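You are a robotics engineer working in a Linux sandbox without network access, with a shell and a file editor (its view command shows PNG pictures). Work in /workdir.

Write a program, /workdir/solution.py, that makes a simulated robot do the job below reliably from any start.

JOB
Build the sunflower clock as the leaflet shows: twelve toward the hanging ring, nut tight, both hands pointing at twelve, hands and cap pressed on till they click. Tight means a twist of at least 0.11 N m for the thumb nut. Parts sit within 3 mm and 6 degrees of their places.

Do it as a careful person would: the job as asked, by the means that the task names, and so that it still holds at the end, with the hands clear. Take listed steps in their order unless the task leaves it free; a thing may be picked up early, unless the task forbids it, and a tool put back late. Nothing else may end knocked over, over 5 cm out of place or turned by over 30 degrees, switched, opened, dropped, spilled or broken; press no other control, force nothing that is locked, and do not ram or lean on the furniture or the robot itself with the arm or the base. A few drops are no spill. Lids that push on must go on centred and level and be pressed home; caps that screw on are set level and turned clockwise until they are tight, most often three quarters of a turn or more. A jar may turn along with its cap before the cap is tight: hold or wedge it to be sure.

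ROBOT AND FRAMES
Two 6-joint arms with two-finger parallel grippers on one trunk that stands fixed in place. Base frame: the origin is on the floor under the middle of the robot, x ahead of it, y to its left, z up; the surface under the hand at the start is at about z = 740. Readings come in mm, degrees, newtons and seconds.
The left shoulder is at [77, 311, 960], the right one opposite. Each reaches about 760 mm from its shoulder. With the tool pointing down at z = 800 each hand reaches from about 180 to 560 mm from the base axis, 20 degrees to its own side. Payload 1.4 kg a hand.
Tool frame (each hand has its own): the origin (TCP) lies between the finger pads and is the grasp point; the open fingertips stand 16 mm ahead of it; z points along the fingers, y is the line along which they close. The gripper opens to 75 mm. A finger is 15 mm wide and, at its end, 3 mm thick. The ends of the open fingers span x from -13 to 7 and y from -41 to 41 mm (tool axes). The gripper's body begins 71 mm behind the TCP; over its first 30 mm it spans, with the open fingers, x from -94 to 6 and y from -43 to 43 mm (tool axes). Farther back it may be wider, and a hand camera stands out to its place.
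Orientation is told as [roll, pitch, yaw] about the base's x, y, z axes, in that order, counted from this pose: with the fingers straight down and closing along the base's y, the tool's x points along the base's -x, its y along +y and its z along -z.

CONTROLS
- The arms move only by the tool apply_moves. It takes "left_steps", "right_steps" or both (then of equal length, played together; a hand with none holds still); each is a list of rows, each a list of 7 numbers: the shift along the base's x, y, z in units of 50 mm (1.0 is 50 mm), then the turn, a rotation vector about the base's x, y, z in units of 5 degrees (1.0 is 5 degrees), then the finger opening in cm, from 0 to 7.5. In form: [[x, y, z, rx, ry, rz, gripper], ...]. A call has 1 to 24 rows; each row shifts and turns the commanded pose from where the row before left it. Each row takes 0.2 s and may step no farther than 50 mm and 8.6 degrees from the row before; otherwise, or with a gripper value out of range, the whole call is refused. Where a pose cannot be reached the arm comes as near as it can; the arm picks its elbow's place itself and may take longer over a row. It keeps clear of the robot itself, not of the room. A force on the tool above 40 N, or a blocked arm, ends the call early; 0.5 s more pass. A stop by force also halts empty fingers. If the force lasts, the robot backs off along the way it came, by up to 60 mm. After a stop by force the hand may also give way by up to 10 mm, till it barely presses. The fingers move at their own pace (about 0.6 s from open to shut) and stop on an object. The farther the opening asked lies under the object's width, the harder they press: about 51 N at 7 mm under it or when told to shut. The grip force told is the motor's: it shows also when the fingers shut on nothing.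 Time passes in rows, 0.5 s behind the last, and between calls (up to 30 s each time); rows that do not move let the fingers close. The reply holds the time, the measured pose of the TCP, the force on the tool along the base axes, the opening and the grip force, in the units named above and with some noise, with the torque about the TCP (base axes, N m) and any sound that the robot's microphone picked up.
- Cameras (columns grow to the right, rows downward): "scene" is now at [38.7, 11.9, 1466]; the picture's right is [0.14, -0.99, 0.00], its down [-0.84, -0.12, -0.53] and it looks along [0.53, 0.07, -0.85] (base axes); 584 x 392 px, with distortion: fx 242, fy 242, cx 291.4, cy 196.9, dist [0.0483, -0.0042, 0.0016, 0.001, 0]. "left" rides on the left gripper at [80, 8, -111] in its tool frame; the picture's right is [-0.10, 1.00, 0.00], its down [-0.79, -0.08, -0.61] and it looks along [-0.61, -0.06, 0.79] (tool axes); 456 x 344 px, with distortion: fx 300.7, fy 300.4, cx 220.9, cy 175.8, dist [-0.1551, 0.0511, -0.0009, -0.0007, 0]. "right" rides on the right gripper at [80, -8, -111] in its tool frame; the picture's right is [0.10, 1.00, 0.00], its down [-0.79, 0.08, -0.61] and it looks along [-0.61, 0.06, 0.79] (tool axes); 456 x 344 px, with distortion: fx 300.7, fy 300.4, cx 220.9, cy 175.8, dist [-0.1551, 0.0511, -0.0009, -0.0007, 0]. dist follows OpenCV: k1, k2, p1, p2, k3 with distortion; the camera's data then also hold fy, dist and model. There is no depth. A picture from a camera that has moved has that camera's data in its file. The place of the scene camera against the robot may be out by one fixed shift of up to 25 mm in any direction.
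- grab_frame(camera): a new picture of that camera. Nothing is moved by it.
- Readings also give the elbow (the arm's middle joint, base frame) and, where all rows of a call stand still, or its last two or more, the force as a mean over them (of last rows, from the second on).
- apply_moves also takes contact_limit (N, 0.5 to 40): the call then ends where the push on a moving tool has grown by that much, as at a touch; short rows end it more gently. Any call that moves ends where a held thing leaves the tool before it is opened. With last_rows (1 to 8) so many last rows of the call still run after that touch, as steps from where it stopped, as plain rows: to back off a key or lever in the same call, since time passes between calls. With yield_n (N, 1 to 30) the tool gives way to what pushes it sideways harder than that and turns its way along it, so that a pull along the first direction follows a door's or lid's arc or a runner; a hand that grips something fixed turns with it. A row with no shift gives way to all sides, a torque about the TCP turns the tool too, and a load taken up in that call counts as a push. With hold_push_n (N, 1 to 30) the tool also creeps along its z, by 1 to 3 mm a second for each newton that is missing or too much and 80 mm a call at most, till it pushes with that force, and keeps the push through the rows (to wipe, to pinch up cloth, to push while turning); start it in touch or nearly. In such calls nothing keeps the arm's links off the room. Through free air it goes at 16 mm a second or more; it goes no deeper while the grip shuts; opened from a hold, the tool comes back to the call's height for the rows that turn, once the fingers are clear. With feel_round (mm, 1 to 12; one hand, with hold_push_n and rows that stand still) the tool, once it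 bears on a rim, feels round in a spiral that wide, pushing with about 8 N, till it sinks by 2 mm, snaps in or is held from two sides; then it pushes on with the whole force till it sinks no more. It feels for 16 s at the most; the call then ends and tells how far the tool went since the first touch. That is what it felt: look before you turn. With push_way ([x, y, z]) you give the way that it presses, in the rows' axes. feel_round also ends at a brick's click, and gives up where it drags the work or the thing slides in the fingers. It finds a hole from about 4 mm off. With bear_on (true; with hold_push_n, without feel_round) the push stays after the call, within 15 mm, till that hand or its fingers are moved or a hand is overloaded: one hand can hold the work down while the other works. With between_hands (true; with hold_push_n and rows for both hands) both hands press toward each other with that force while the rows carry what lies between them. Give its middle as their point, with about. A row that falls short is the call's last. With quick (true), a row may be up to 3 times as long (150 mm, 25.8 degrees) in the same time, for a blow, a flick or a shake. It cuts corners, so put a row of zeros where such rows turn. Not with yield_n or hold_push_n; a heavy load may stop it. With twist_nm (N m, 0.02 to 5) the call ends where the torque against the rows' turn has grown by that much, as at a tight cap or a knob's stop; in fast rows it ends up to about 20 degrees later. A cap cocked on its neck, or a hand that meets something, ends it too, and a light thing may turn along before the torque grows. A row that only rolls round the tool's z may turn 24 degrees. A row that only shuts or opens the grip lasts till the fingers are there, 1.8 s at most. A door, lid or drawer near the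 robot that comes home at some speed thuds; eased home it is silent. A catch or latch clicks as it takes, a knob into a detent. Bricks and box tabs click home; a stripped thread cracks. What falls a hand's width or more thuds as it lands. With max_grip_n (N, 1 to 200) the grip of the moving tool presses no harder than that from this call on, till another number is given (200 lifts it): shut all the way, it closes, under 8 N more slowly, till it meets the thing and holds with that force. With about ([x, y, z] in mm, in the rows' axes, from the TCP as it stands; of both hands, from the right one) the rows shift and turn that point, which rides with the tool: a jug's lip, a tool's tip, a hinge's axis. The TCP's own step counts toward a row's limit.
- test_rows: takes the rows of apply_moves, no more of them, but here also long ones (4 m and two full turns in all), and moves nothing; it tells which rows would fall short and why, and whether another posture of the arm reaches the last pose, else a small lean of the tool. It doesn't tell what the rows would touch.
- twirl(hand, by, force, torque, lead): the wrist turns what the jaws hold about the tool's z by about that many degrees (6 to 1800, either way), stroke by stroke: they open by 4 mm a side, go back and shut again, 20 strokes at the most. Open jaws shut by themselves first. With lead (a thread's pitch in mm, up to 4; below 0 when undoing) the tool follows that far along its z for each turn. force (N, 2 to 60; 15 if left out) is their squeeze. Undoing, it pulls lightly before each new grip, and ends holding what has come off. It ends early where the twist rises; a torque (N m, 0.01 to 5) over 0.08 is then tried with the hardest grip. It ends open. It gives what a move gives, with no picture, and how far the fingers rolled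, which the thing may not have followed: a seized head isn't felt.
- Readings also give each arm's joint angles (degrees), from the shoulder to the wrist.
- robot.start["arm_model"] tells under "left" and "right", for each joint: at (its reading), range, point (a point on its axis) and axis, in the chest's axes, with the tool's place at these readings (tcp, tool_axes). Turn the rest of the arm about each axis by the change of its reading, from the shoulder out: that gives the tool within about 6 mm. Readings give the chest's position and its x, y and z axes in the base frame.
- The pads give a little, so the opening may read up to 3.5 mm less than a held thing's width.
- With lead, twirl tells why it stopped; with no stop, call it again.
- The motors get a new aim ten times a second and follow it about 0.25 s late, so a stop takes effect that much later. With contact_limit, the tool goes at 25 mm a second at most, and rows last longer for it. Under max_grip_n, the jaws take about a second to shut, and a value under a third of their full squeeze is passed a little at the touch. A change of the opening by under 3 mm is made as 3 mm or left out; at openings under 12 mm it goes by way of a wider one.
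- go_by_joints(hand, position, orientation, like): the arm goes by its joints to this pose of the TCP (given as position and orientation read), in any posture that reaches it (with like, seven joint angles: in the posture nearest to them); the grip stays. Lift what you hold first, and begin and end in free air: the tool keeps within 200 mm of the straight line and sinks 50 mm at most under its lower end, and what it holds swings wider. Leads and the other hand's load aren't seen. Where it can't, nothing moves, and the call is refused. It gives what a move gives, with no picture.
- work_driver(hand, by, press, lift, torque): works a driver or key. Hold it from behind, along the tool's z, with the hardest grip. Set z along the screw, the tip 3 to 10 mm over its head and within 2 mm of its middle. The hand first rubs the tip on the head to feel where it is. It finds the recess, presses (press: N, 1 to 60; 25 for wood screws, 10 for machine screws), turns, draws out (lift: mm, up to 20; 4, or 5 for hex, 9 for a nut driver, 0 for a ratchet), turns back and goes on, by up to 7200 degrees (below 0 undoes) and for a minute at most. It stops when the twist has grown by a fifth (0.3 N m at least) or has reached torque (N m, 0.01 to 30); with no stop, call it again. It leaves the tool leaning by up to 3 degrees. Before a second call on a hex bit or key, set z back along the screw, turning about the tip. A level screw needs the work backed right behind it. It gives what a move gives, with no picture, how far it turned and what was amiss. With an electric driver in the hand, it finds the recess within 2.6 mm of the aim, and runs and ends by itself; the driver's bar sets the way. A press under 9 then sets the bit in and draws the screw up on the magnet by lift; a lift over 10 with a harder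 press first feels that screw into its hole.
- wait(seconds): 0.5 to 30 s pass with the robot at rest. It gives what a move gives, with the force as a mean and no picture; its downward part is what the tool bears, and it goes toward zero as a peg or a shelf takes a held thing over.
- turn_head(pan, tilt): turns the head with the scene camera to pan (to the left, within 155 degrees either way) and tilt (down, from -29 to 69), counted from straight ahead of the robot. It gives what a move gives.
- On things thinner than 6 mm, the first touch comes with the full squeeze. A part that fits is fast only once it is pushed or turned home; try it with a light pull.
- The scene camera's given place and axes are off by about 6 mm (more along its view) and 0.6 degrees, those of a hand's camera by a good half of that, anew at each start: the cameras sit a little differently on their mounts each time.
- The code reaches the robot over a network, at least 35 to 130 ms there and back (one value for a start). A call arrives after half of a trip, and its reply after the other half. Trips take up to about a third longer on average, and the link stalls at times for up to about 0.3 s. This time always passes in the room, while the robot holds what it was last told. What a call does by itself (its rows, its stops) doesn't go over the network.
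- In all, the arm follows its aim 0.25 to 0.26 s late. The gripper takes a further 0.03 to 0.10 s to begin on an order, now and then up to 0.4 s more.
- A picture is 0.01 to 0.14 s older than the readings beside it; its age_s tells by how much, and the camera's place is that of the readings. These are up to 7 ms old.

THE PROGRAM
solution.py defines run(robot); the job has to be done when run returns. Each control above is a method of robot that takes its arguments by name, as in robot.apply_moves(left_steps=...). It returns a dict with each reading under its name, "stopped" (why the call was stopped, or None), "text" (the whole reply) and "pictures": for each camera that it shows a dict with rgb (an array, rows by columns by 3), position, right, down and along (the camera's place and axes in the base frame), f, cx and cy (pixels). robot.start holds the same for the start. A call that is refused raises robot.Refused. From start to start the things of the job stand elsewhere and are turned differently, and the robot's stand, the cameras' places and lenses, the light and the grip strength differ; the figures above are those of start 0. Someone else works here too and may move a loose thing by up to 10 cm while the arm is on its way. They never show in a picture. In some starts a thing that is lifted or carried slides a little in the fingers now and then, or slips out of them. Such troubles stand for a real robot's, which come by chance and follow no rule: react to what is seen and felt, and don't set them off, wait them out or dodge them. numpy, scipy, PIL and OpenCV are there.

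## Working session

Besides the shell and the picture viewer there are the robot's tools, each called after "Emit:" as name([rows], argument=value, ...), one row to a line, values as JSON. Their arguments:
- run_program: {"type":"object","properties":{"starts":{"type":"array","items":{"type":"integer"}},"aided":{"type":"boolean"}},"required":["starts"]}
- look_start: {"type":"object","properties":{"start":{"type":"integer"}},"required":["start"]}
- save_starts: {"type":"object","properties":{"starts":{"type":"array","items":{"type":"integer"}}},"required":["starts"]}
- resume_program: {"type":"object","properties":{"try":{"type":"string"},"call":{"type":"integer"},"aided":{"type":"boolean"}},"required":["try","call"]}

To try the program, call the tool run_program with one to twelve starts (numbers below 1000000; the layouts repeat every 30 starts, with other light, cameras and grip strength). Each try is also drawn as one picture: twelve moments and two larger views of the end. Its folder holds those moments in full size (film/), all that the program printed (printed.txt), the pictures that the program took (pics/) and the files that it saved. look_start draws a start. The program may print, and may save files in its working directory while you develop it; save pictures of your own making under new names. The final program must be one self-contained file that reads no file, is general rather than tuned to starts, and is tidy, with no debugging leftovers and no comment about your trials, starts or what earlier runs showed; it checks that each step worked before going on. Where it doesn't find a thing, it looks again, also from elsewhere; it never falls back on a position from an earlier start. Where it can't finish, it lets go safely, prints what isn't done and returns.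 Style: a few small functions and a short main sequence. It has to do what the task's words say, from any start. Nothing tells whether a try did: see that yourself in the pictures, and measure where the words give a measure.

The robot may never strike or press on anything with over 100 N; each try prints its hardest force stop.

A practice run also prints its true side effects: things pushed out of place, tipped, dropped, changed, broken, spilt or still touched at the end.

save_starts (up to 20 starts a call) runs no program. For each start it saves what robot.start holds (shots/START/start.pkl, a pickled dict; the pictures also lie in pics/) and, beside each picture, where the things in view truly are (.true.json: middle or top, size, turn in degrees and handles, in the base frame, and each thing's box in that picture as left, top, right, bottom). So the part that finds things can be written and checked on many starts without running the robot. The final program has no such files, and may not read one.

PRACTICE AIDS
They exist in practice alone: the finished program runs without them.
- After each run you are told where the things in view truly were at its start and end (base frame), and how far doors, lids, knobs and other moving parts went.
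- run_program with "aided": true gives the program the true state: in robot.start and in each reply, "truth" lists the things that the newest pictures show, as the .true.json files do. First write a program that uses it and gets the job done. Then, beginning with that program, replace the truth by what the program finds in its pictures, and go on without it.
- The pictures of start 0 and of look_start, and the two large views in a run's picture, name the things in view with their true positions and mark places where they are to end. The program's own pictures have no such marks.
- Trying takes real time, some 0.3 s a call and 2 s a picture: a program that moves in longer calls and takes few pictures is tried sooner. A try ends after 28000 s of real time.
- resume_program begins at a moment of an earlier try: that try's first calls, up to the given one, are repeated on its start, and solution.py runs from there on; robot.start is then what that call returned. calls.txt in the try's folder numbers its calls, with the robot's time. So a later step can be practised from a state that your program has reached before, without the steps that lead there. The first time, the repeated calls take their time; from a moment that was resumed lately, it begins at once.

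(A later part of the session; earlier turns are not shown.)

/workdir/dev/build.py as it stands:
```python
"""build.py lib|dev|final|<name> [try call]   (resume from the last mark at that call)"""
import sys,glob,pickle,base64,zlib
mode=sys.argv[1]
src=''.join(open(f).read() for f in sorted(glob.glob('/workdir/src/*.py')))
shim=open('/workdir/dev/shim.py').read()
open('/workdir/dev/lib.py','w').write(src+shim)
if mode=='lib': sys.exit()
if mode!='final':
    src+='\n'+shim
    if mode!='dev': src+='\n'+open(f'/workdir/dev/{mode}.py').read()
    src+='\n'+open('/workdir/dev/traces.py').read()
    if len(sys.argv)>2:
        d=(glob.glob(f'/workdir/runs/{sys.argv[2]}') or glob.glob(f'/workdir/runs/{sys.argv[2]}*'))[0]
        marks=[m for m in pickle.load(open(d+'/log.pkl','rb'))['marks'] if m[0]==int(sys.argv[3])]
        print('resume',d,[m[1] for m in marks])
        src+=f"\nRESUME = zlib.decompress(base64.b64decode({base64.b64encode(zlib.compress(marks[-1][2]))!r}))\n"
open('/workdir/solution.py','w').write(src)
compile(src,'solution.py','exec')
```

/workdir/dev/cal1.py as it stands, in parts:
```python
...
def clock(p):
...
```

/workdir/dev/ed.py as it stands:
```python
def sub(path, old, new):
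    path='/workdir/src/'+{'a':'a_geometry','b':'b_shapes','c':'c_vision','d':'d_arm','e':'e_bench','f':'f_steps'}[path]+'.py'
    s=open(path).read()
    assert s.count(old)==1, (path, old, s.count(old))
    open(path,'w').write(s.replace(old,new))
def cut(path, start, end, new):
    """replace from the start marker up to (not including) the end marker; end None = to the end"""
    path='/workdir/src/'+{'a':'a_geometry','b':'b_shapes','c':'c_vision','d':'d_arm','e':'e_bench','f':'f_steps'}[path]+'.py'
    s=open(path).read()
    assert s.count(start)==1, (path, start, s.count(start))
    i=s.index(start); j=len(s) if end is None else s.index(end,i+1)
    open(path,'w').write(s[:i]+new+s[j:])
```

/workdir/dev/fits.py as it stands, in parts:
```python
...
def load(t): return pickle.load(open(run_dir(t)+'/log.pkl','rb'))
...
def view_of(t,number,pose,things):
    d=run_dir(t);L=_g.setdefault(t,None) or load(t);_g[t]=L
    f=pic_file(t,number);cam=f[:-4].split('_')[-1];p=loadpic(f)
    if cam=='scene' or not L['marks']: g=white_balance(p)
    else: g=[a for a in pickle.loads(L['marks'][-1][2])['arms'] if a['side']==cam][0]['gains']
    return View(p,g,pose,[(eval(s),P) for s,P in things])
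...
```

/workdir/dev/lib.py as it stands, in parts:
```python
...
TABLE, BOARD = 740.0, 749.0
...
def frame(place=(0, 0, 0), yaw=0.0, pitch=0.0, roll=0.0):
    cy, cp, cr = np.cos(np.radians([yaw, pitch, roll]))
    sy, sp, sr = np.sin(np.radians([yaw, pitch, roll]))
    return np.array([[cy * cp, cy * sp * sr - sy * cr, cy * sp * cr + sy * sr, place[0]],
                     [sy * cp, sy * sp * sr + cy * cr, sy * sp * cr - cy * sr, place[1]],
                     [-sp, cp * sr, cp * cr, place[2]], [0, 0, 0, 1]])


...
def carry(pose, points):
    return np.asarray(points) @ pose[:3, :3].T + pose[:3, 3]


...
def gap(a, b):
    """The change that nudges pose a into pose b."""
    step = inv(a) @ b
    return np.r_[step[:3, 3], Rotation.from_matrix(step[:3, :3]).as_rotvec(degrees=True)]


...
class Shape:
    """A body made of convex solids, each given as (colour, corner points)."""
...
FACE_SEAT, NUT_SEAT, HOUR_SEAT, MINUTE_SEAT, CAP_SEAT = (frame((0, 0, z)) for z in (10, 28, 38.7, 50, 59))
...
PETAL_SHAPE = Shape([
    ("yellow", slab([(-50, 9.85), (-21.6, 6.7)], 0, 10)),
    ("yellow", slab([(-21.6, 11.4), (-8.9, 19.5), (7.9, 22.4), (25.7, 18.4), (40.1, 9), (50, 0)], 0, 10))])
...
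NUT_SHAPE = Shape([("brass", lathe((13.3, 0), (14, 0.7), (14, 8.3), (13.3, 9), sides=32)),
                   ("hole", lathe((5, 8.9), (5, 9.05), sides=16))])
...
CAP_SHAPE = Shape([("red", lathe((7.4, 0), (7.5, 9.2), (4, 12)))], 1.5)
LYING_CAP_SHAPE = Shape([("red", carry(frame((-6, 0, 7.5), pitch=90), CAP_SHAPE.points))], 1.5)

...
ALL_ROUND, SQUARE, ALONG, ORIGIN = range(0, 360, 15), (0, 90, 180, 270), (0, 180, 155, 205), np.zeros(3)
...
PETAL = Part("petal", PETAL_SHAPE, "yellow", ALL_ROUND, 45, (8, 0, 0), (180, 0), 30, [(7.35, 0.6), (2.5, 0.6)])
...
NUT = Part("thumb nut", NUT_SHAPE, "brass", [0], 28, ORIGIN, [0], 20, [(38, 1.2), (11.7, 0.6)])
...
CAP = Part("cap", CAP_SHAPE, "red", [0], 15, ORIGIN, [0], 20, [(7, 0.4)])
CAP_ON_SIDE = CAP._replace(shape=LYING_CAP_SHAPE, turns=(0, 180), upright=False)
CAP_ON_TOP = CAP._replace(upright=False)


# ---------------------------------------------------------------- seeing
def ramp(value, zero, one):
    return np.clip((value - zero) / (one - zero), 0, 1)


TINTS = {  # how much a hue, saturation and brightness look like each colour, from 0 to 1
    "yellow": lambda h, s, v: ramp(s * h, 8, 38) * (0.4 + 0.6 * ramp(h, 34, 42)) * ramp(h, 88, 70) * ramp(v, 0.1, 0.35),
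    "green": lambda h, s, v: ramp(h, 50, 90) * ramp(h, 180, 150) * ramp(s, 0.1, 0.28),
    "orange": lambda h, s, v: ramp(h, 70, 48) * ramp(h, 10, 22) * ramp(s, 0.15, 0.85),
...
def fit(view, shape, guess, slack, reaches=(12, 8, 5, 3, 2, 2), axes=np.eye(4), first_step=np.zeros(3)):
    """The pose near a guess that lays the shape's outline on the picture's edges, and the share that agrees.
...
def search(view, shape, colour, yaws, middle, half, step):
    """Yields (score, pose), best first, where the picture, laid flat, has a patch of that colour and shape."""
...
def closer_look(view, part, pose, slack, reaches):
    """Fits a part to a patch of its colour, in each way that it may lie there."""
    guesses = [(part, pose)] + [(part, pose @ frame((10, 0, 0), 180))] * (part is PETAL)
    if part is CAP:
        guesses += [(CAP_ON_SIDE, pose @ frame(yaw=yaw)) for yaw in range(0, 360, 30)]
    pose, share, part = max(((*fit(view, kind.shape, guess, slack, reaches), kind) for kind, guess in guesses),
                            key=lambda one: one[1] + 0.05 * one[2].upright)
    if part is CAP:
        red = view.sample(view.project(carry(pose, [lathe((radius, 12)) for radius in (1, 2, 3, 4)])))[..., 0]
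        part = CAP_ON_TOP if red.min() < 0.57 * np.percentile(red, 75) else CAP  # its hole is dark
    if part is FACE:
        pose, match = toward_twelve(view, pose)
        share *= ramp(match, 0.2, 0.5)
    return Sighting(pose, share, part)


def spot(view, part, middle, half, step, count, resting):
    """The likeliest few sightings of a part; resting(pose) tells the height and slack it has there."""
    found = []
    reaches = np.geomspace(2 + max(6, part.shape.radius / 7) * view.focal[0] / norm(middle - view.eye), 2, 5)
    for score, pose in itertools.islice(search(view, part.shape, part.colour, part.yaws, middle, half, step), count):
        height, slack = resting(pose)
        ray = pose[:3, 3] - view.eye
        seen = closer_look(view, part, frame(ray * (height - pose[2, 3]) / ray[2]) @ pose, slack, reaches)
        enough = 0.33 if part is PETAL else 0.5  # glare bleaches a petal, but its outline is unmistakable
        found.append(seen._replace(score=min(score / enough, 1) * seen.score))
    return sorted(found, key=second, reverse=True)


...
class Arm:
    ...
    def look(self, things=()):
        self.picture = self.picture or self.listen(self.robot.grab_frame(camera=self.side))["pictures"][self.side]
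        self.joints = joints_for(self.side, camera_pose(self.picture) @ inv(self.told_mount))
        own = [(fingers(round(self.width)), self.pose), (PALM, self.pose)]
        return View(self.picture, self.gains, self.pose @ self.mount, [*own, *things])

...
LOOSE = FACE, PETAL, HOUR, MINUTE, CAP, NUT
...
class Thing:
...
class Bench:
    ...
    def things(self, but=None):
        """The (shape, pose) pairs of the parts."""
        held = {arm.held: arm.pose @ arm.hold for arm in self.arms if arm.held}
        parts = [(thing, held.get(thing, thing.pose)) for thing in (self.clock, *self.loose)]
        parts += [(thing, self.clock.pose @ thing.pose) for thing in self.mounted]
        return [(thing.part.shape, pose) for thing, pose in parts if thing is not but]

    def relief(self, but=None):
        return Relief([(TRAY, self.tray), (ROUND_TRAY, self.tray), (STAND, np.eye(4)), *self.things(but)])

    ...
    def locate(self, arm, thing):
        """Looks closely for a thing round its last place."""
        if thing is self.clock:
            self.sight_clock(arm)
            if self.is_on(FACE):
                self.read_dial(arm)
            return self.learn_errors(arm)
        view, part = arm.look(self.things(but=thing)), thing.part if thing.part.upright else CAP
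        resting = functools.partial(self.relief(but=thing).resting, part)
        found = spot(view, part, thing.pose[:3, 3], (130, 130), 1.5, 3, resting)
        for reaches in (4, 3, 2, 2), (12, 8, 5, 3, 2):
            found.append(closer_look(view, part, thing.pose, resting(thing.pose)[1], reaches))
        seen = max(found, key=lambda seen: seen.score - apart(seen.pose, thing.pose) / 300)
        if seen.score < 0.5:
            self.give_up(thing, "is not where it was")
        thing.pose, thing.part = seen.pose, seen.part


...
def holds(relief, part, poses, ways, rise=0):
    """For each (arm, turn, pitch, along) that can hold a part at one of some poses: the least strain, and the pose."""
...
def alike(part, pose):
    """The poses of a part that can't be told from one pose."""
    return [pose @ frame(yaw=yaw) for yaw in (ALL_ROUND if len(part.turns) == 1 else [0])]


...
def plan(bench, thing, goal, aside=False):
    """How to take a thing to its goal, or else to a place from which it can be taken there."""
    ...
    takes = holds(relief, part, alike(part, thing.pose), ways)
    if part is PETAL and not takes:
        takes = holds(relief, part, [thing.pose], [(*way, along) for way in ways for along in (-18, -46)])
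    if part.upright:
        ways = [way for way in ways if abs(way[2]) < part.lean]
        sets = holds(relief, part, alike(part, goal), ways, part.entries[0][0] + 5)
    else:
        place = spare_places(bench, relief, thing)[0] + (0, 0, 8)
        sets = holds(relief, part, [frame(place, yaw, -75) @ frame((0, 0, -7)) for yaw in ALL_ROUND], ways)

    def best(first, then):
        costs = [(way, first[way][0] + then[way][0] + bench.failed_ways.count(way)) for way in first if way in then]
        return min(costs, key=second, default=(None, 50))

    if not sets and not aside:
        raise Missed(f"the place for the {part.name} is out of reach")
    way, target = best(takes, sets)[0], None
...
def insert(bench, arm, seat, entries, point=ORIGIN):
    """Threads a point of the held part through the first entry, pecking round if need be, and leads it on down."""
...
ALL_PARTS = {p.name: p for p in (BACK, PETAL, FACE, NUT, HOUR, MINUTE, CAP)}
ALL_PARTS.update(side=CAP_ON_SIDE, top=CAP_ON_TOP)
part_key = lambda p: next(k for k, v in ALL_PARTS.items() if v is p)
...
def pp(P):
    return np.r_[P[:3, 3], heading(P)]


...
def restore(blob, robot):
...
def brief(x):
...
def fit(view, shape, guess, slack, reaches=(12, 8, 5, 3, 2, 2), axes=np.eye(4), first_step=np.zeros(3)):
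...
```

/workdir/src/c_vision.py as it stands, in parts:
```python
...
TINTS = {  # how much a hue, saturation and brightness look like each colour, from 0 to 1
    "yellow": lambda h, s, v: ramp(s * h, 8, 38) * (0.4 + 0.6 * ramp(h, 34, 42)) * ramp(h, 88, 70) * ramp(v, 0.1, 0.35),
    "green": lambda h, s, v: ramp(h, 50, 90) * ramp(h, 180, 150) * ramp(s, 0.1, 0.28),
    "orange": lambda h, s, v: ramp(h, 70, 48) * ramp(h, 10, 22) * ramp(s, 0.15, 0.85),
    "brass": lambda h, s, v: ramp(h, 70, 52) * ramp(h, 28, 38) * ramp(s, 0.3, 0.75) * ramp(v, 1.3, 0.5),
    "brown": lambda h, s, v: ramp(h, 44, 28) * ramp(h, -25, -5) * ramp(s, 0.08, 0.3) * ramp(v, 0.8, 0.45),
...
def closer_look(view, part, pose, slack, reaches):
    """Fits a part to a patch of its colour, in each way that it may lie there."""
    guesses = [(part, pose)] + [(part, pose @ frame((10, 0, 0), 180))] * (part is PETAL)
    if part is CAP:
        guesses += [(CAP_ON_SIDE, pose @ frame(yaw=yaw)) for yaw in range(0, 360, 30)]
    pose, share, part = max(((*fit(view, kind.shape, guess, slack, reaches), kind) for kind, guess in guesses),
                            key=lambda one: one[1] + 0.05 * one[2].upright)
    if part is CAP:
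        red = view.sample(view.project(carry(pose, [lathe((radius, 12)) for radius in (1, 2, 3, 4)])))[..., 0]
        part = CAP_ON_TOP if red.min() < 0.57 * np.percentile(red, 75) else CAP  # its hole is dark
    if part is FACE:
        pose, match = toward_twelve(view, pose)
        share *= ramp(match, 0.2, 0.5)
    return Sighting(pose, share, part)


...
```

View /tmp/a.png

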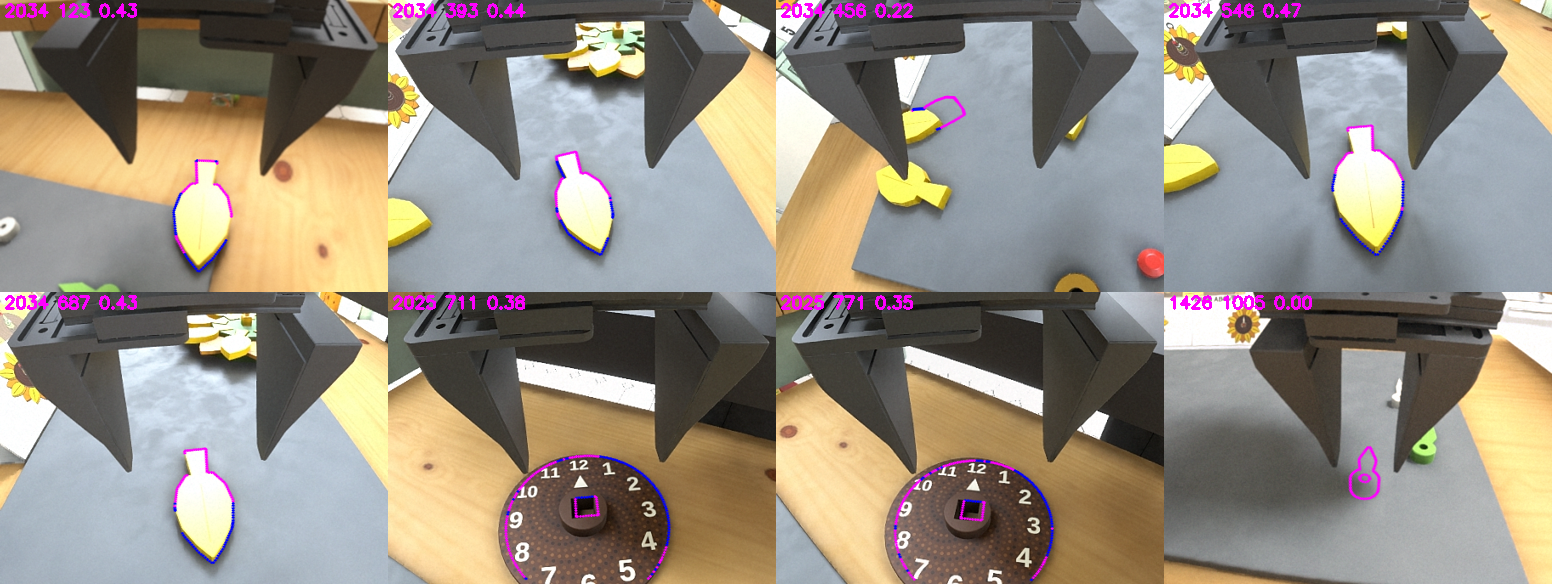

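```bash
cd /workdir; cp -r src /tmp/src061; cp dev/lib.py /tmp/lib061.py; cat > /tmp/e.py <<'E'
import sys;sys.path.insert(0,'/workdir/dev')
from ed import *
sub('b','''LYING_CAP_SHAPE = Shape(''','''STANDING_NUT_SHAPE = Shape([("brass", carry(frame((-4.5, 0, 14), pitch=90), NUT_SHAPE.solids[0][1]))])
LYING_CAP_SHAPE = Shape(''')
sub('b','''CAP_ON_TOP = CAP._replace(upright=False)
''','''CAP_ON_TOP = CAP._replace(upright=False)
NUT_ON_RIM = NUT._replace(shape=STANDING_NUT_SHAPE, turns=(0, 180), upright=False)
''')
sub('c','''    pose, share, part = max(((*fit(view, kind.shape''','''    if part is NUT:
        ray = view.eye - pose[:3, 3]
        taller = frame(np.r_[ray[:2], 0] * 9 / ray[2]) @ pose
        guesses += [(NUT_ON_RIM, taller @ frame(yaw=yaw)) for yaw in range(0, 180, 20)]
    pose, share, part = max(((*fit(view, kind.shape''')
sub('e','''        view, part = arm.look(self.things(but=thing)), thing.part if thing.part.upright else CAP
''','''        view, part = arm.look(self.things(but=thing)), next(part for part in LOOSE if part.name == thing.part.name)
''')
sub('e','''    return [pose @ frame(yaw=yaw) for yaw in (ALL_ROUND if len(part.turns) == 1 else [0])]''',
'''    yaws = ALL_ROUND if len(part.turns) == 1 else (0, 180) if part is NUT_ON_RIM else [0]
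    return [pose @ frame(yaw=yaw) for yaw in yaws]''')
sub('e','''        sets = holds(relief, part, [frame(place, yaw, -75) @ frame((0, 0, -7)) for yaw in ALL_ROUND], ways)''',
'''        tipped = [frame(place, yaw, -75) @ frame((0, 0, -(part.width // 2))) for yaw in ALL_ROUND]
        sets = holds(relief, part, tipped, ways)''')
sub('c','''    "yellow": lambda h, s, v: ramp(s * h, 8, 38) * (0.4 + 0.6 * ramp(h, 34, 42)) * ramp(h, 88, 70) * ramp(v, 0.1, 0.35),
''','''    "yellow": lambda h, s, v: np.maximum(
        ramp(s * h, 8, 38) * (0.4 + 0.6 * ramp(h, 34, 42)) * ramp(h, 88, 70) * ramp(v, 0.1, 0.35),
        0.4 * ramp(v, 0.85, 0.98) * ramp(s, 0.35, 0.2)),  # glare bleaches it
''')
sub('c','''        enough = 0.33 if part is PETAL else 0.5  # glare bleaches a petal, but its outline is unmistakable
''','''        enough = 0.33 if part is PETAL else 0.5  # a petal may be pale, but its outline is unmistakable
''')
E
python3 /tmp/e.py; sed -i 's/ALL_PARTS.update(side=CAP_ON_SIDE, top=CAP_ON_TOP)/ALL_PARTS.update(side=CAP_ON_SIDE, top=CAP_ON_TOP, rim=NUT_ON_RIM)/' dev/shim.py; python3 dev/build.py lib; cat > /tmp/n2.py <<'E'
import sys;sys.path.insert(0,'/workdir/dev')
from fits import *
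t='061_start2010';L=load(t)
b=restore([m for m in L['marks'] if m[0]==714][-1][2],None);b.gone=[];b.failed_ways=[]
for n in (718,724,727,752,758,761):
    F=[x for x in L['fits'] if x['n']==n and x['shape']=='NUT_SHAPE'];v=view_of(t,*F[-1]['views'][0])
    rest=functools.partial(b.relief().resting,NUT)
    S=spot(v,NUT,np.array([470,400,BOARD]),(200,200),2.5 if n in (718,752) else 1.8,3,rest)
    print(n,[(part_key(s.part),pp(s.pose),round(s.score,2)) for s in S[:2]], round(next(search(v,NUT_SHAPE,'brass',[0],np.array([470,440,BOARD]),(60,60),1.8))[0],2))
th=Thing(S[0].part,S[0].pose);b.loose.append(th)
for yaw in range(0,180,30):
  for xy in (474,441),(300,200),(600,300),(350,-200):
    th.pose=frame((*xy,BOARD if xy[0]>385 else TABLE),yaw)
    try: print(yaw,xy,brief(plan(b,th,b.clock.pose@NUT_SEAT)))
    except Missed as e: print(yaw,xy,e);b.loose.append(th)
E
python3 /tmp/n2.py
```

```text
718 [('rim', array([474.9, 446.2, 749.4, 148.5]), 0.26), ('rim', array([466.5, 436.2, 749.9, 142.3]), 0.09)] 0.15
724 [('rim', array([473.7, 442.9, 748.4, 144.4]), 0.4), ('rim', array([464.3, 431.8, 747.7, 132.2]), 0.11)] 0.22
727 [('rim', array([471.6, 441. , 748. , 144.5]), 0.54), ('rim', array([463.7, 447.2, 747.3,  98.4]), 0.09)] 0.33
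752 [('rim', array([474.8, 446.2, 749.4, 148.7]), 0.26), ('rim', array([467. , 436.6, 750. , 155.4]), 0.1)] 0.15
758 [('rim', array([475.1, 442.3, 748.6, 144.5]), 0.43), ('rim', array([466.6, 432.3, 748.3, 133.1]), 0.12)] 0.22
761 [('rim', array([471. , 440.9, 748.3, 143.9]), 0.49), ('rim', array([461.2, 442.6, 746.9, 126.3]), 0.09)] 0.31
0 (474, 441) move L tool[469.9 441.  766.1  -0. ] lean 22 to[ 475.   438.8  749.  -150. ]
0 (300, 200) drag L tool[306.3 166.  756.  -28.5] lean 0 to[306.4 220.4 756.  162.1]
0 (600, 300) move L tool[595.9 300.  766.1  -0. ] lean 22 to[550.  303.8 749.  180. ]
0 (350, -200) move R tool[ 345.9 -200.   757.1   -0. ] lean 22 to[ 400.  -176.2  749.  -150. ]
30 (474, 441) move L tool[470.4 438.9 766.1  30. ] lean 22 to[ 475.   438.8  749.  -150. ]
30 (300, 200) drag L tool[308.2 166.1 756.  -28.3] lean 0 to[308.4 220.5 756.  162.2]
30 (600, 300) move L tool[596.4 297.9 766.1  30. ] lean 22 to[550.  303.8 749.  180. ]
30 (350, -200) drag R tool[ 353.7 -177.1  756.    22.7] lean 15 to[ 345.3 -222.1  756.  -164.7]
60 (474, 441) move L tool[471.9 437.4 766.1  60. ] lean 22 to[ 475.   438.8  749.  -150. ]
60 (300, 200) move R tool[297.9 196.4 757.1  60. ] lean 22 to[250.  153.8 740.  -90. ]
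60 (600, 300) move L tool[597.9 296.4 766.1  60. ] lean 22 to[550.  303.8 749.  180. ]
60 (350, -200) drag R tool[ 354.3 -183.5  756.    21.6] lean 15 to[ 345.8 -228.6  756.  -166. ]
90 (474, 441) move L tool[474.  436.9 766.1  90. ] lean 22 to[ 475.   438.8  749.  -150. ]
90 (300, 200) move L tool[300.  204.1 757.1 -90. ] lean 22 to[415.  243.8 749.  180. ]
90 (600, 300) drag L tool[628.9 298.5 764.5 -90. ] lean 15 to[534.9 298.5 764.5  90.1]
90 (350, -200) drag R tool[ 354.4 -182.9  756.    21.7] lean 15 to[ 340.8 -247.4  756.  -169.4]
120 (474, 441) move L tool[471.9 444.6 766.1 -60. ] lean 22 to[ 475.   438.8  749.  -150. ]
120 (300, 200) move L tool[297.9 203.6 757.1 -60. ] lean 22 to[415.  243.8 749.  180. ]
120 (600, 300) move L tool[597.9 303.6 766.1 -60. ] lean 22 to[550.  303.8 749.  180. ]
120 (350, -200) drag R tool[ 355.1 -225.9  755.5  -75.5] lean 15 to[ 331.8 -136.   755.5  121.5]
150 (474, 441) move L tool[470.4 443.1 766.1 -30. ] lean 22 to[ 475.   438.8  749.  -150. ]
150 (300, 200) drag L tool[300.2 166.1 756.  -29.1] lean 0 to[300.4 220.5 756.  161.7]
150 (600, 300) move L tool[596.4 302.1 766.1 -30. ] lean 22 to[550.  303.8 749.  180. ]
150 (350, -200) move R tool[ 346.4 -197.9  757.1  -30. ] lean 22 to[ 400.  -176.2  749.  -150. ]
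```

```bash
cd /workdir; cat > /tmp/n3.py <<'E'
import sys;sys.path.insert(0,'/workdir/dev')
from fits import *
from multiprocessing import Pool
cv2.setNumThreads(1)
def one(t):
    out=[];best={}
    for f in load(t)['fits']:
        if f['shape']=='NUT_SHAPE' and len(f['reaches'])==5 and f['slack'][0]==5 and f['slack'][5]==10 and f['pose'][2,3]<760 and f['share']>best.get(f['n'],{'share':.25})['share']: best[f['n']]=f
    for n,f in list(best.items())[:8]:
        try: v=view_of(t,*f['views'][0])
        except Exception as e: continue
        pose=f['guess'];ray=v.eye-pose[:3,3];taller=frame(np.r_[ray[:2],0]*9/ray[2])@pose
        rim=max(fit(v,STANDING_NUT_SHAPE,taller@frame(yaw=y),f['slack'],f['reaches'])[1] for y in range(0,180,20))
        out.append((round(rim-f['share'],2),round(f['share'],2),t,n,'scene' if v.rgb.shape[0]!=344 else 'hand',pp(f['pose'])[:2].round()))
    return out
ts=[p.split('/')[1] for p in sorted(glob.glob('runs/0[3-6]*/log.pkl'))][-70:]
with Pool(2) as P: R=sum(P.map(one,ts),[])
print(len(ts),len(R))
for r in sorted(R,key=lambda r:-r[0])[:26]: print(*r)
print('flat shares',np.percentile([r[1] for r in R if '2010' not in r[2]],(2,10,50)))
E
time OMP_NUM_THREADS=1 python3 /tmp/n3.py
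```

```text
70 145
0.7 0.27 061_start2010 792 hand [474. 452.]
0.52 0.3 061_start2010 761 hand [479. 441.]
0.5 0.31 061_start2010 727 hand [479. 441.]
0.36 0.42 040_start123 864 scene [516. -88.]
0.36 0.29 048_start157 1014 hand [728. 442.]
0.35 0.52 061_start2010 752 scene [486. 445.]
0.34 0.36 040_start120 868 hand [302.  20.]
0.32 0.52 061_start2010 786 scene [486. 445.]
0.27 0.55 061_start2010 718 scene [486. 445.]
0.25 0.75 036_start51 37 scene [520. 439.]
0.22 0.73 038_start79 37 scene [504. 450.]
0.22 0.78 039_start102 37 scene [510. 447.]
0.21 0.26 040_start134 975 hand [ 727. -113.]
0.21 0.39 048_start157 981 hand [726. 334.]
0.18 0.3 040_start134 964 hand [354. 141.]
0.17 0.74 036_start59 39 scene [481. 416.]
0.14 0.74 038_start83 39 scene [490. 527.]
0.14 0.41 040_start123 878 hand [ 739. -157.]
0.12 0.84 038_start81 37 scene [516. 437.]
0.11 0.73 061_start2096 40 scene [490. 439.]
0.1 0.79 038_start64 35 scene [495. 476.]
0.1 0.4 040_start134 958 scene [732. 428.]
0.1 0.29 048_start157 978 hand [336. 105.]
0.09 0.84 040_start131 37 scene [475. 370.]
0.09 0.82 046_start159 39 scene [495. 464.]
0.09 0.89 061_start2003 40 scene [490. 530.]
flat shares [0.3 0.7 0.9]
real	0m22.557s
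user	0m40.250s
sys	0m2.627s
```

```bash
cd /workdir; cat > /tmp/e.py <<'E'
import sys;sys.path.insert(0,'/workdir/dev')
from ed import *
sub('c','''                            key=lambda one: one[1] + 0.05 * one[2].upright)''','''                            key=lambda one: one[1] + (0.28 if part is NUT else 0.05) * one[2].upright)''')
sub('c','''        enough = 0.33 if part is PETAL else 0.5  # a petal may be pale, but its outline is unmistakable
''','''        enough = 0.32 if part is PETAL or seen.part is NUT_ON_RIM else 0.5  # these may show little of their colour
''')
E
python3 /tmp/e.py; python3 dev/build.py lib; python3 /tmp/n2.py | head -6; cat > /tmp/y.py <<'E'
import sys,random;sys.path.insert(0,'/workdir/dev')
from fits import *
from multiprocessing import Pool
cv2.setNumThreads(1)
NEW=TINTS['yellow'];OLD=lambda h, s, v: ramp(s * h, 8, 38) * (0.4 + 0.6 * ramp(h, 34, 42)) * ramp(h, 88, 70) * ramp(v, 0.1, 0.35)
def one(t):
    out=[];best={}
    for f in load(t)['fits']:
        if f['shape']=='PETAL_SHAPE':
            k=(f['n'],*np.round(f['guess'][:2,3]/40))
            if f['share']>best.get(k,{'share':.3})['share']: best[k]=f
    for f in best.values():
        if 'chosen' in f or len(f['reaches'])==5 and f['reaches'][0]==10: continue
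        v=view_of(t,*f['views'][0]);r=[]
        for T in OLD,NEW:
            TINTS['yellow']=T;r.append(fit(v,PETAL_SHAPE,f['guess'],f['slack'],f['reaches'],f['axes']))
        out.append((round(r[1][1]-r[0][1],2),round(r[0][1],2),t,f['n'],f['slack'],gap(r[0][0],r[1][0])))
    return out
with Pool(2) as P: R=sum(P.map(one,[p.split('/')[1] for p in glob.glob('runs/061*/log.pkl')]),[])
R.sort(key=lambda r:r[0]);print(len(R))
for r in R[:5]+R[-10:]: print(*r)
print('moved');R.sort(key=lambda r:-norm(r[5][:3]))
for r in R[:8]: print(*r)
print(np.percentile([norm(r[5][:3]) for r in R],(50,90,99)))
E
time OMP_NUM_THREADS=1 python3 /tmp/y.py; sed -n 60,80p dev/traces.py
```

```text
718 [('rim', array([474.9, 446.2, 749.4, 148.5]), 0.4), ('rim', array([466.5, 436.2, 749.9, 142.3]), 0.14)] 0.15
724 [('rim', array([473.7, 442.9, 748.4, 144.4]), 0.63), ('thumb nut', array([479.9, 432.2, 749.5,   0.1]), 0.05)] 0.22
727 [('rim', array([471.6, 441. , 748. , 144.5]), 0.84), ('thumb nut', array([469.7, 452. , 747.5,  -0.2]), 0.06)] 0.33
752 [('rim', array([474.8, 446.2, 749.4, 148.7]), 0.41), ('rim', array([467. , 436.6, 750. , 155.4]), 0.15)] 0.15
758 [('rim', array([475.1, 442.3, 748.6, 144.5]), 0.67), ('thumb nut', array([480.9, 431.5, 749.6,   0.1]), 0.05)] 0.22
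761 [('rim', array([471. , 440.9, 748.3, 143.9]), 0.77), ('thumb nut', array([468.7, 452.1, 747.7,  -0.2]), 0.05)] 0.31
1174
-0.27 0.54 061_start2049 502 (5, 5, 5, 8, 8, 10) [ -0.5   3.9  -7.7  20.4  26.7 -10. ]
-0.13 0.57 061_start1559 540 (5, 5, 5, 8, 8, 10) [ 5.1 -2.7 -1.1  2.5 -1.2  6.8]
-0.03 0.33 061_start1559 460 (5, 5, 5, 8, 8, 10) [  0.8  -2.1  -3.9 -14.   -1.2   8.6]
-0.02 0.35 061_start2025 145 (5, 5, 5, 8, 8, 10) [ 0.8  0.5  0.7  0.1  5.  -3.2]
-0.02 0.64 061_start1426 260 (5, 5, 3, 0.7, 0.7, 10) [ 0.1  0.1 -0.1  0.   0.  -0.5]
0.37 0.58 061_start2025 145 (5, 5, 5, 8, 8, 10) [ 0.5  0.1  0.1  0.3 -2.1  0.1]
0.37 0.51 061_start2034 407 (5, 5, 5, 8, 8, 10) [ 0.4  0.3  0.9  1.2 -0.6  0.1]
0.39 0.43 061_start2034 123 (5, 5, 5, 8, 8, 10) [ 0.1  0.1  0.3  0.4 -0.1 -0.1]
0.4 0.59 061_start2034 472 (4, 4, 2, 0.7, 0.7, 3) [-0.1 -0.  -0.4 -0.1 -0.3  0. ]
0.43 0.57 061_start2034 544 (5, 5, 3, 0.7, 0.7, 10) [-0.   0.1 -0.3 -0.  -0.3 -0.3]
0.48 0.51 061_start2034 470 (5, 5, 3, 0.7, 0.7, 10) [-0.1  0.1 -0.5 -0.1 -0.3 -0.3]
0.5 0.47 061_start2034 546 (4, 4, 2, 0.7, 0.7, 3) [-0.1 -0.  -0.5 -0.1 -0.2 -0. ]
0.51 0.44 061_start2034 393 (5, 5, 3, 0.7, 0.7, 10) [-0.1  0.1 -0.6 -0.1 -0.3 -0.2]
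0.57 0.43 061_start2034 687 (5, 5, 3, 0.7, 0.7, 10) [-0.   0.1 -0.4 -0.1 -0.4 -0.2]
0.58 0.41 061_start2034 556 (5, 5, 3, 0.7, 0.7, 10) [-0.   0.1 -0.3 -0.  -0.3 -0.2]
moved
0.04 0.55 061_start2034 594 (5, 5, 5, 8, 8, 10) [ 0.3 11.6  0.8  5.8  0.2 -9.8]
0.14 0.31 061_start2025 434 (5, 5, 5, 8, 8, 10) [ -2.6   5.8  -6.1 -14.2  -3.1   9. ]
-0.27 0.54 061_start2049 502 (5, 5, 5, 8, 8, 10) [ -0.5   3.9  -7.7  20.4  26.7 -10. ]
-0.13 0.57 061_start1559 540 (5, 5, 5, 8, 8, 10) [ 5.1 -2.7 -1.1  2.5 -1.2  6.8]
-0.03 0.33 061_start1559 460 (5, 5, 5, 8, 8, 10) [  0.8  -2.1  -3.9 -14.   -1.2   8.6]
0.31 0.53 061_start2010 85 (5, 5, 5, 8, 8, 10) [ 1.3  0.4 -2.6  0.2  0.4  0.6]
-0.02 0.35 061_start2025 145 (5, 5, 5, 8, 8, 10) [ 0.8  0.5  0.7  0.1  5.  -3.2]
0.37 0.51 061_start2034 407 (5, 5, 5, 8, 8, 10) [ 0.4  0.3  0.9  1.2 -0.6  0.1]
[0.  0.  0.6]
                    globals()[n] = lambda b, f=globals()[n], done=done: b.is_on(done) or f(b)
                Bench.find_clock = lambda b, f=Bench.find_clock: b.is_on(FACE) or f(b)
                globals()["press_on"] = lambda b, part, seat, f=press_on: b.is_on(part) or f(b, part, seat)
            _run(robot)
    except Exception:
        say(traceback.format_exc())
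        print(traceback.format_exc()[-700:])
    finally:
        if NOW["bench"] and NOW["bench"].clock.pose is not None:
            MARKS.append((NOW["n"], "end", state(NOW["bench"])))
        dump()
        print("calls", NOW["n"], "sim", NOW["t"], "real", round(time.time() - t0), "cpu", round(time.process_time()))
real	0m36.027s
user	1m5.281s
sys	0m2.112s
```

```bash
cd /workdir && ls && ls src dev && cat dev/build.py && wc -l src/*.py && diff -r /tmp/src061 src
```

```text
dev
pics
runs
shots
solution.py
src
start0
dev:
an1.py
build.py
cal1.py
cal2.py
cal3.py
cal4.py
cal5.py
capsee.py
capsee2.py
clockcal.pkl
crop.py
dips.py
dq.py
drags.py
drift.py
e1.py
e10.py
e11.py
e12.py
e13.py
e14.py
e15.py
e16.py
e17.py
e18.py
e2.py
e3.py
e4.py
e5.py
e6.py
e7.py
e8.py
e9.py
ed.py
em.py
ends.py
facecal.pkl
facefit.py
far.py
fit0.py
fits.py
glare.py
hi.sh
holdz.py
kin.py
kin0.py
knocks.py
leans.py
lib.py
mock.py
mont.py
nutz.py
pecks.py
push_sim.py
pushes.py
redo.py
ring.py
say.sh
shim.py
slid.py
slid2.py
slid3.py
st.py
starterr.pkl
stiff.py
t1.py
t2.py
t3.py
traces.py
track.py
track2.py
truecam.py
ts.py
ts2.py
tsurvey.py
twists.py
util.py
verify.py

src:
a_geometry.py
b_shapes.py
c_vision.py
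d_arm.py
e_bench.py
f_steps.py
"""build.py lib|dev|final|<name> [try call]   (resume from the last mark at that call)"""
import sys,glob,pickle,base64,zlib
mode=sys.argv[1]
src=''.join(open(f).read() for f in sorted(glob.glob('/workdir/src/*.py')))
shim=open('/workdir/dev/shim.py').read()
open('/workdir/dev/lib.py','w').write(src+shim)
if mode=='lib': sys.exit()
if mode!='final':
    src+='\n'+shim
    if mode!='dev': src+='\n'+open(f'/workdir/dev/{mode}.py').read()
    src+='\n'+open('/workdir/dev/traces.py').read()
    if len(sys.argv)>2:
        d=(glob.glob(f'/workdir/runs/{sys.argv[2]}') or glob.glob(f'/workdir/runs/{sys.argv[2]}*'))[0]
        marks=[m for m in pickle.load(open(d+'/log.pkl','rb'))['marks'] if m[0]==int(sys.argv[3])]
        print('resume',d,[m[1] for m in marks])
        src+=f"\nRESUME = zlib.decompress(base64.b64decode({base64.b64encode(zlib.compress(marks[-1][2]))!r}))\n"
open('/workdir/solution.py','w').write(src)
compile(src,'solution.py','exec')
  135 src/a_geometry.py
  119 src/b_shapes.py
  289 src/c_vision.py
  202 src/d_arm.py
  444 src/e_bench.py
  443 src/f_steps.py
 1632 total
diff -r /tmp/src061/b_shapes.py src/b_shapes.py
101a102
> STANDING_NUT_SHAPE = Shape([("brass", carry(frame((-4.5, 0, 14), pitch=90), NUT_SHAPE.solids[0][1]))])
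117a119
> NUT_ON_RIM = NUT._replace(shape=STANDING_NUT_SHAPE, turns=(0, 180), upright=False)
diff -r /tmp/src061/c_vision.py src/c_vision.py
10c10,12
<     "yellow": lambda h, s, v: ramp(s * h, 8, 38) * (0.4 + 0.6 * ramp(h, 34, 42)) * ramp(h, 88, 70) * ramp(v, 0.1, 0.35),
---
>     "yellow": lambda h, s, v: np.maximum(
>         ramp(s * h, 8, 38) * (0.4 + 0.6 * ramp(h, 34, 42)) * ramp(h, 88, 70) * ramp(v, 0.1, 0.35),
>         0.4 * ramp(v, 0.85, 0.98) * ramp(s, 0.35, 0.2)),  # glare bleaches it
213a216,219
>     if part is NUT:
>         ray = view.eye - pose[:3, 3]
>         taller = frame(np.r_[ray[:2], 0] * 9 / ray[2]) @ pose
>         guesses += [(NUT_ON_RIM, taller @ frame(yaw=yaw)) for yaw in range(0, 180, 20)]
215c221
<                             key=lambda one: one[1] + 0.05 * one[2].upright)
---
>                             key=lambda one: one[1] + (0.28 if part is NUT else 0.05) * one[2].upright)
233c239
<         enough = 0.33 if part is PETAL else 0.5  # glare bleaches a petal, but its outline is unmistakable
---
>         enough = 0.32 if part is PETAL or seen.part is NUT_ON_RIM else 0.5  # these may show little of their colour
diff -r /tmp/src061/e_bench.py src/e_bench.py
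260c260
<         view, part = arm.look(self.things(but=thing)), thing.part if thing.part.upright else CAP
---
>         view, part = arm.look(self.things(but=thing)), next(part for part in LOOSE if part.name == thing.part.name)
312c312,313
<     return [pose @ frame(yaw=yaw) for yaw in (ALL_ROUND if len(part.turns) == 1 else [0])]
---
>     yaws = ALL_ROUND if len(part.turns) == 1 else (0, 180) if part is NUT_ON_RIM else [0]
>     return [pose @ frame(yaw=yaw) for yaw in yaws]
351c352,353
<         sets = holds(relief, part, [frame(place, yaw, -75) @ frame((0, 0, -7)) for yaw in ALL_ROUND], ways)
---
>         tipped = [frame(place, yaw, -75) @ frame((0, 0, -(part.width // 2))) for yaw in ALL_ROUND]
>         sets = holds(relief, part, tipped, ways)
```

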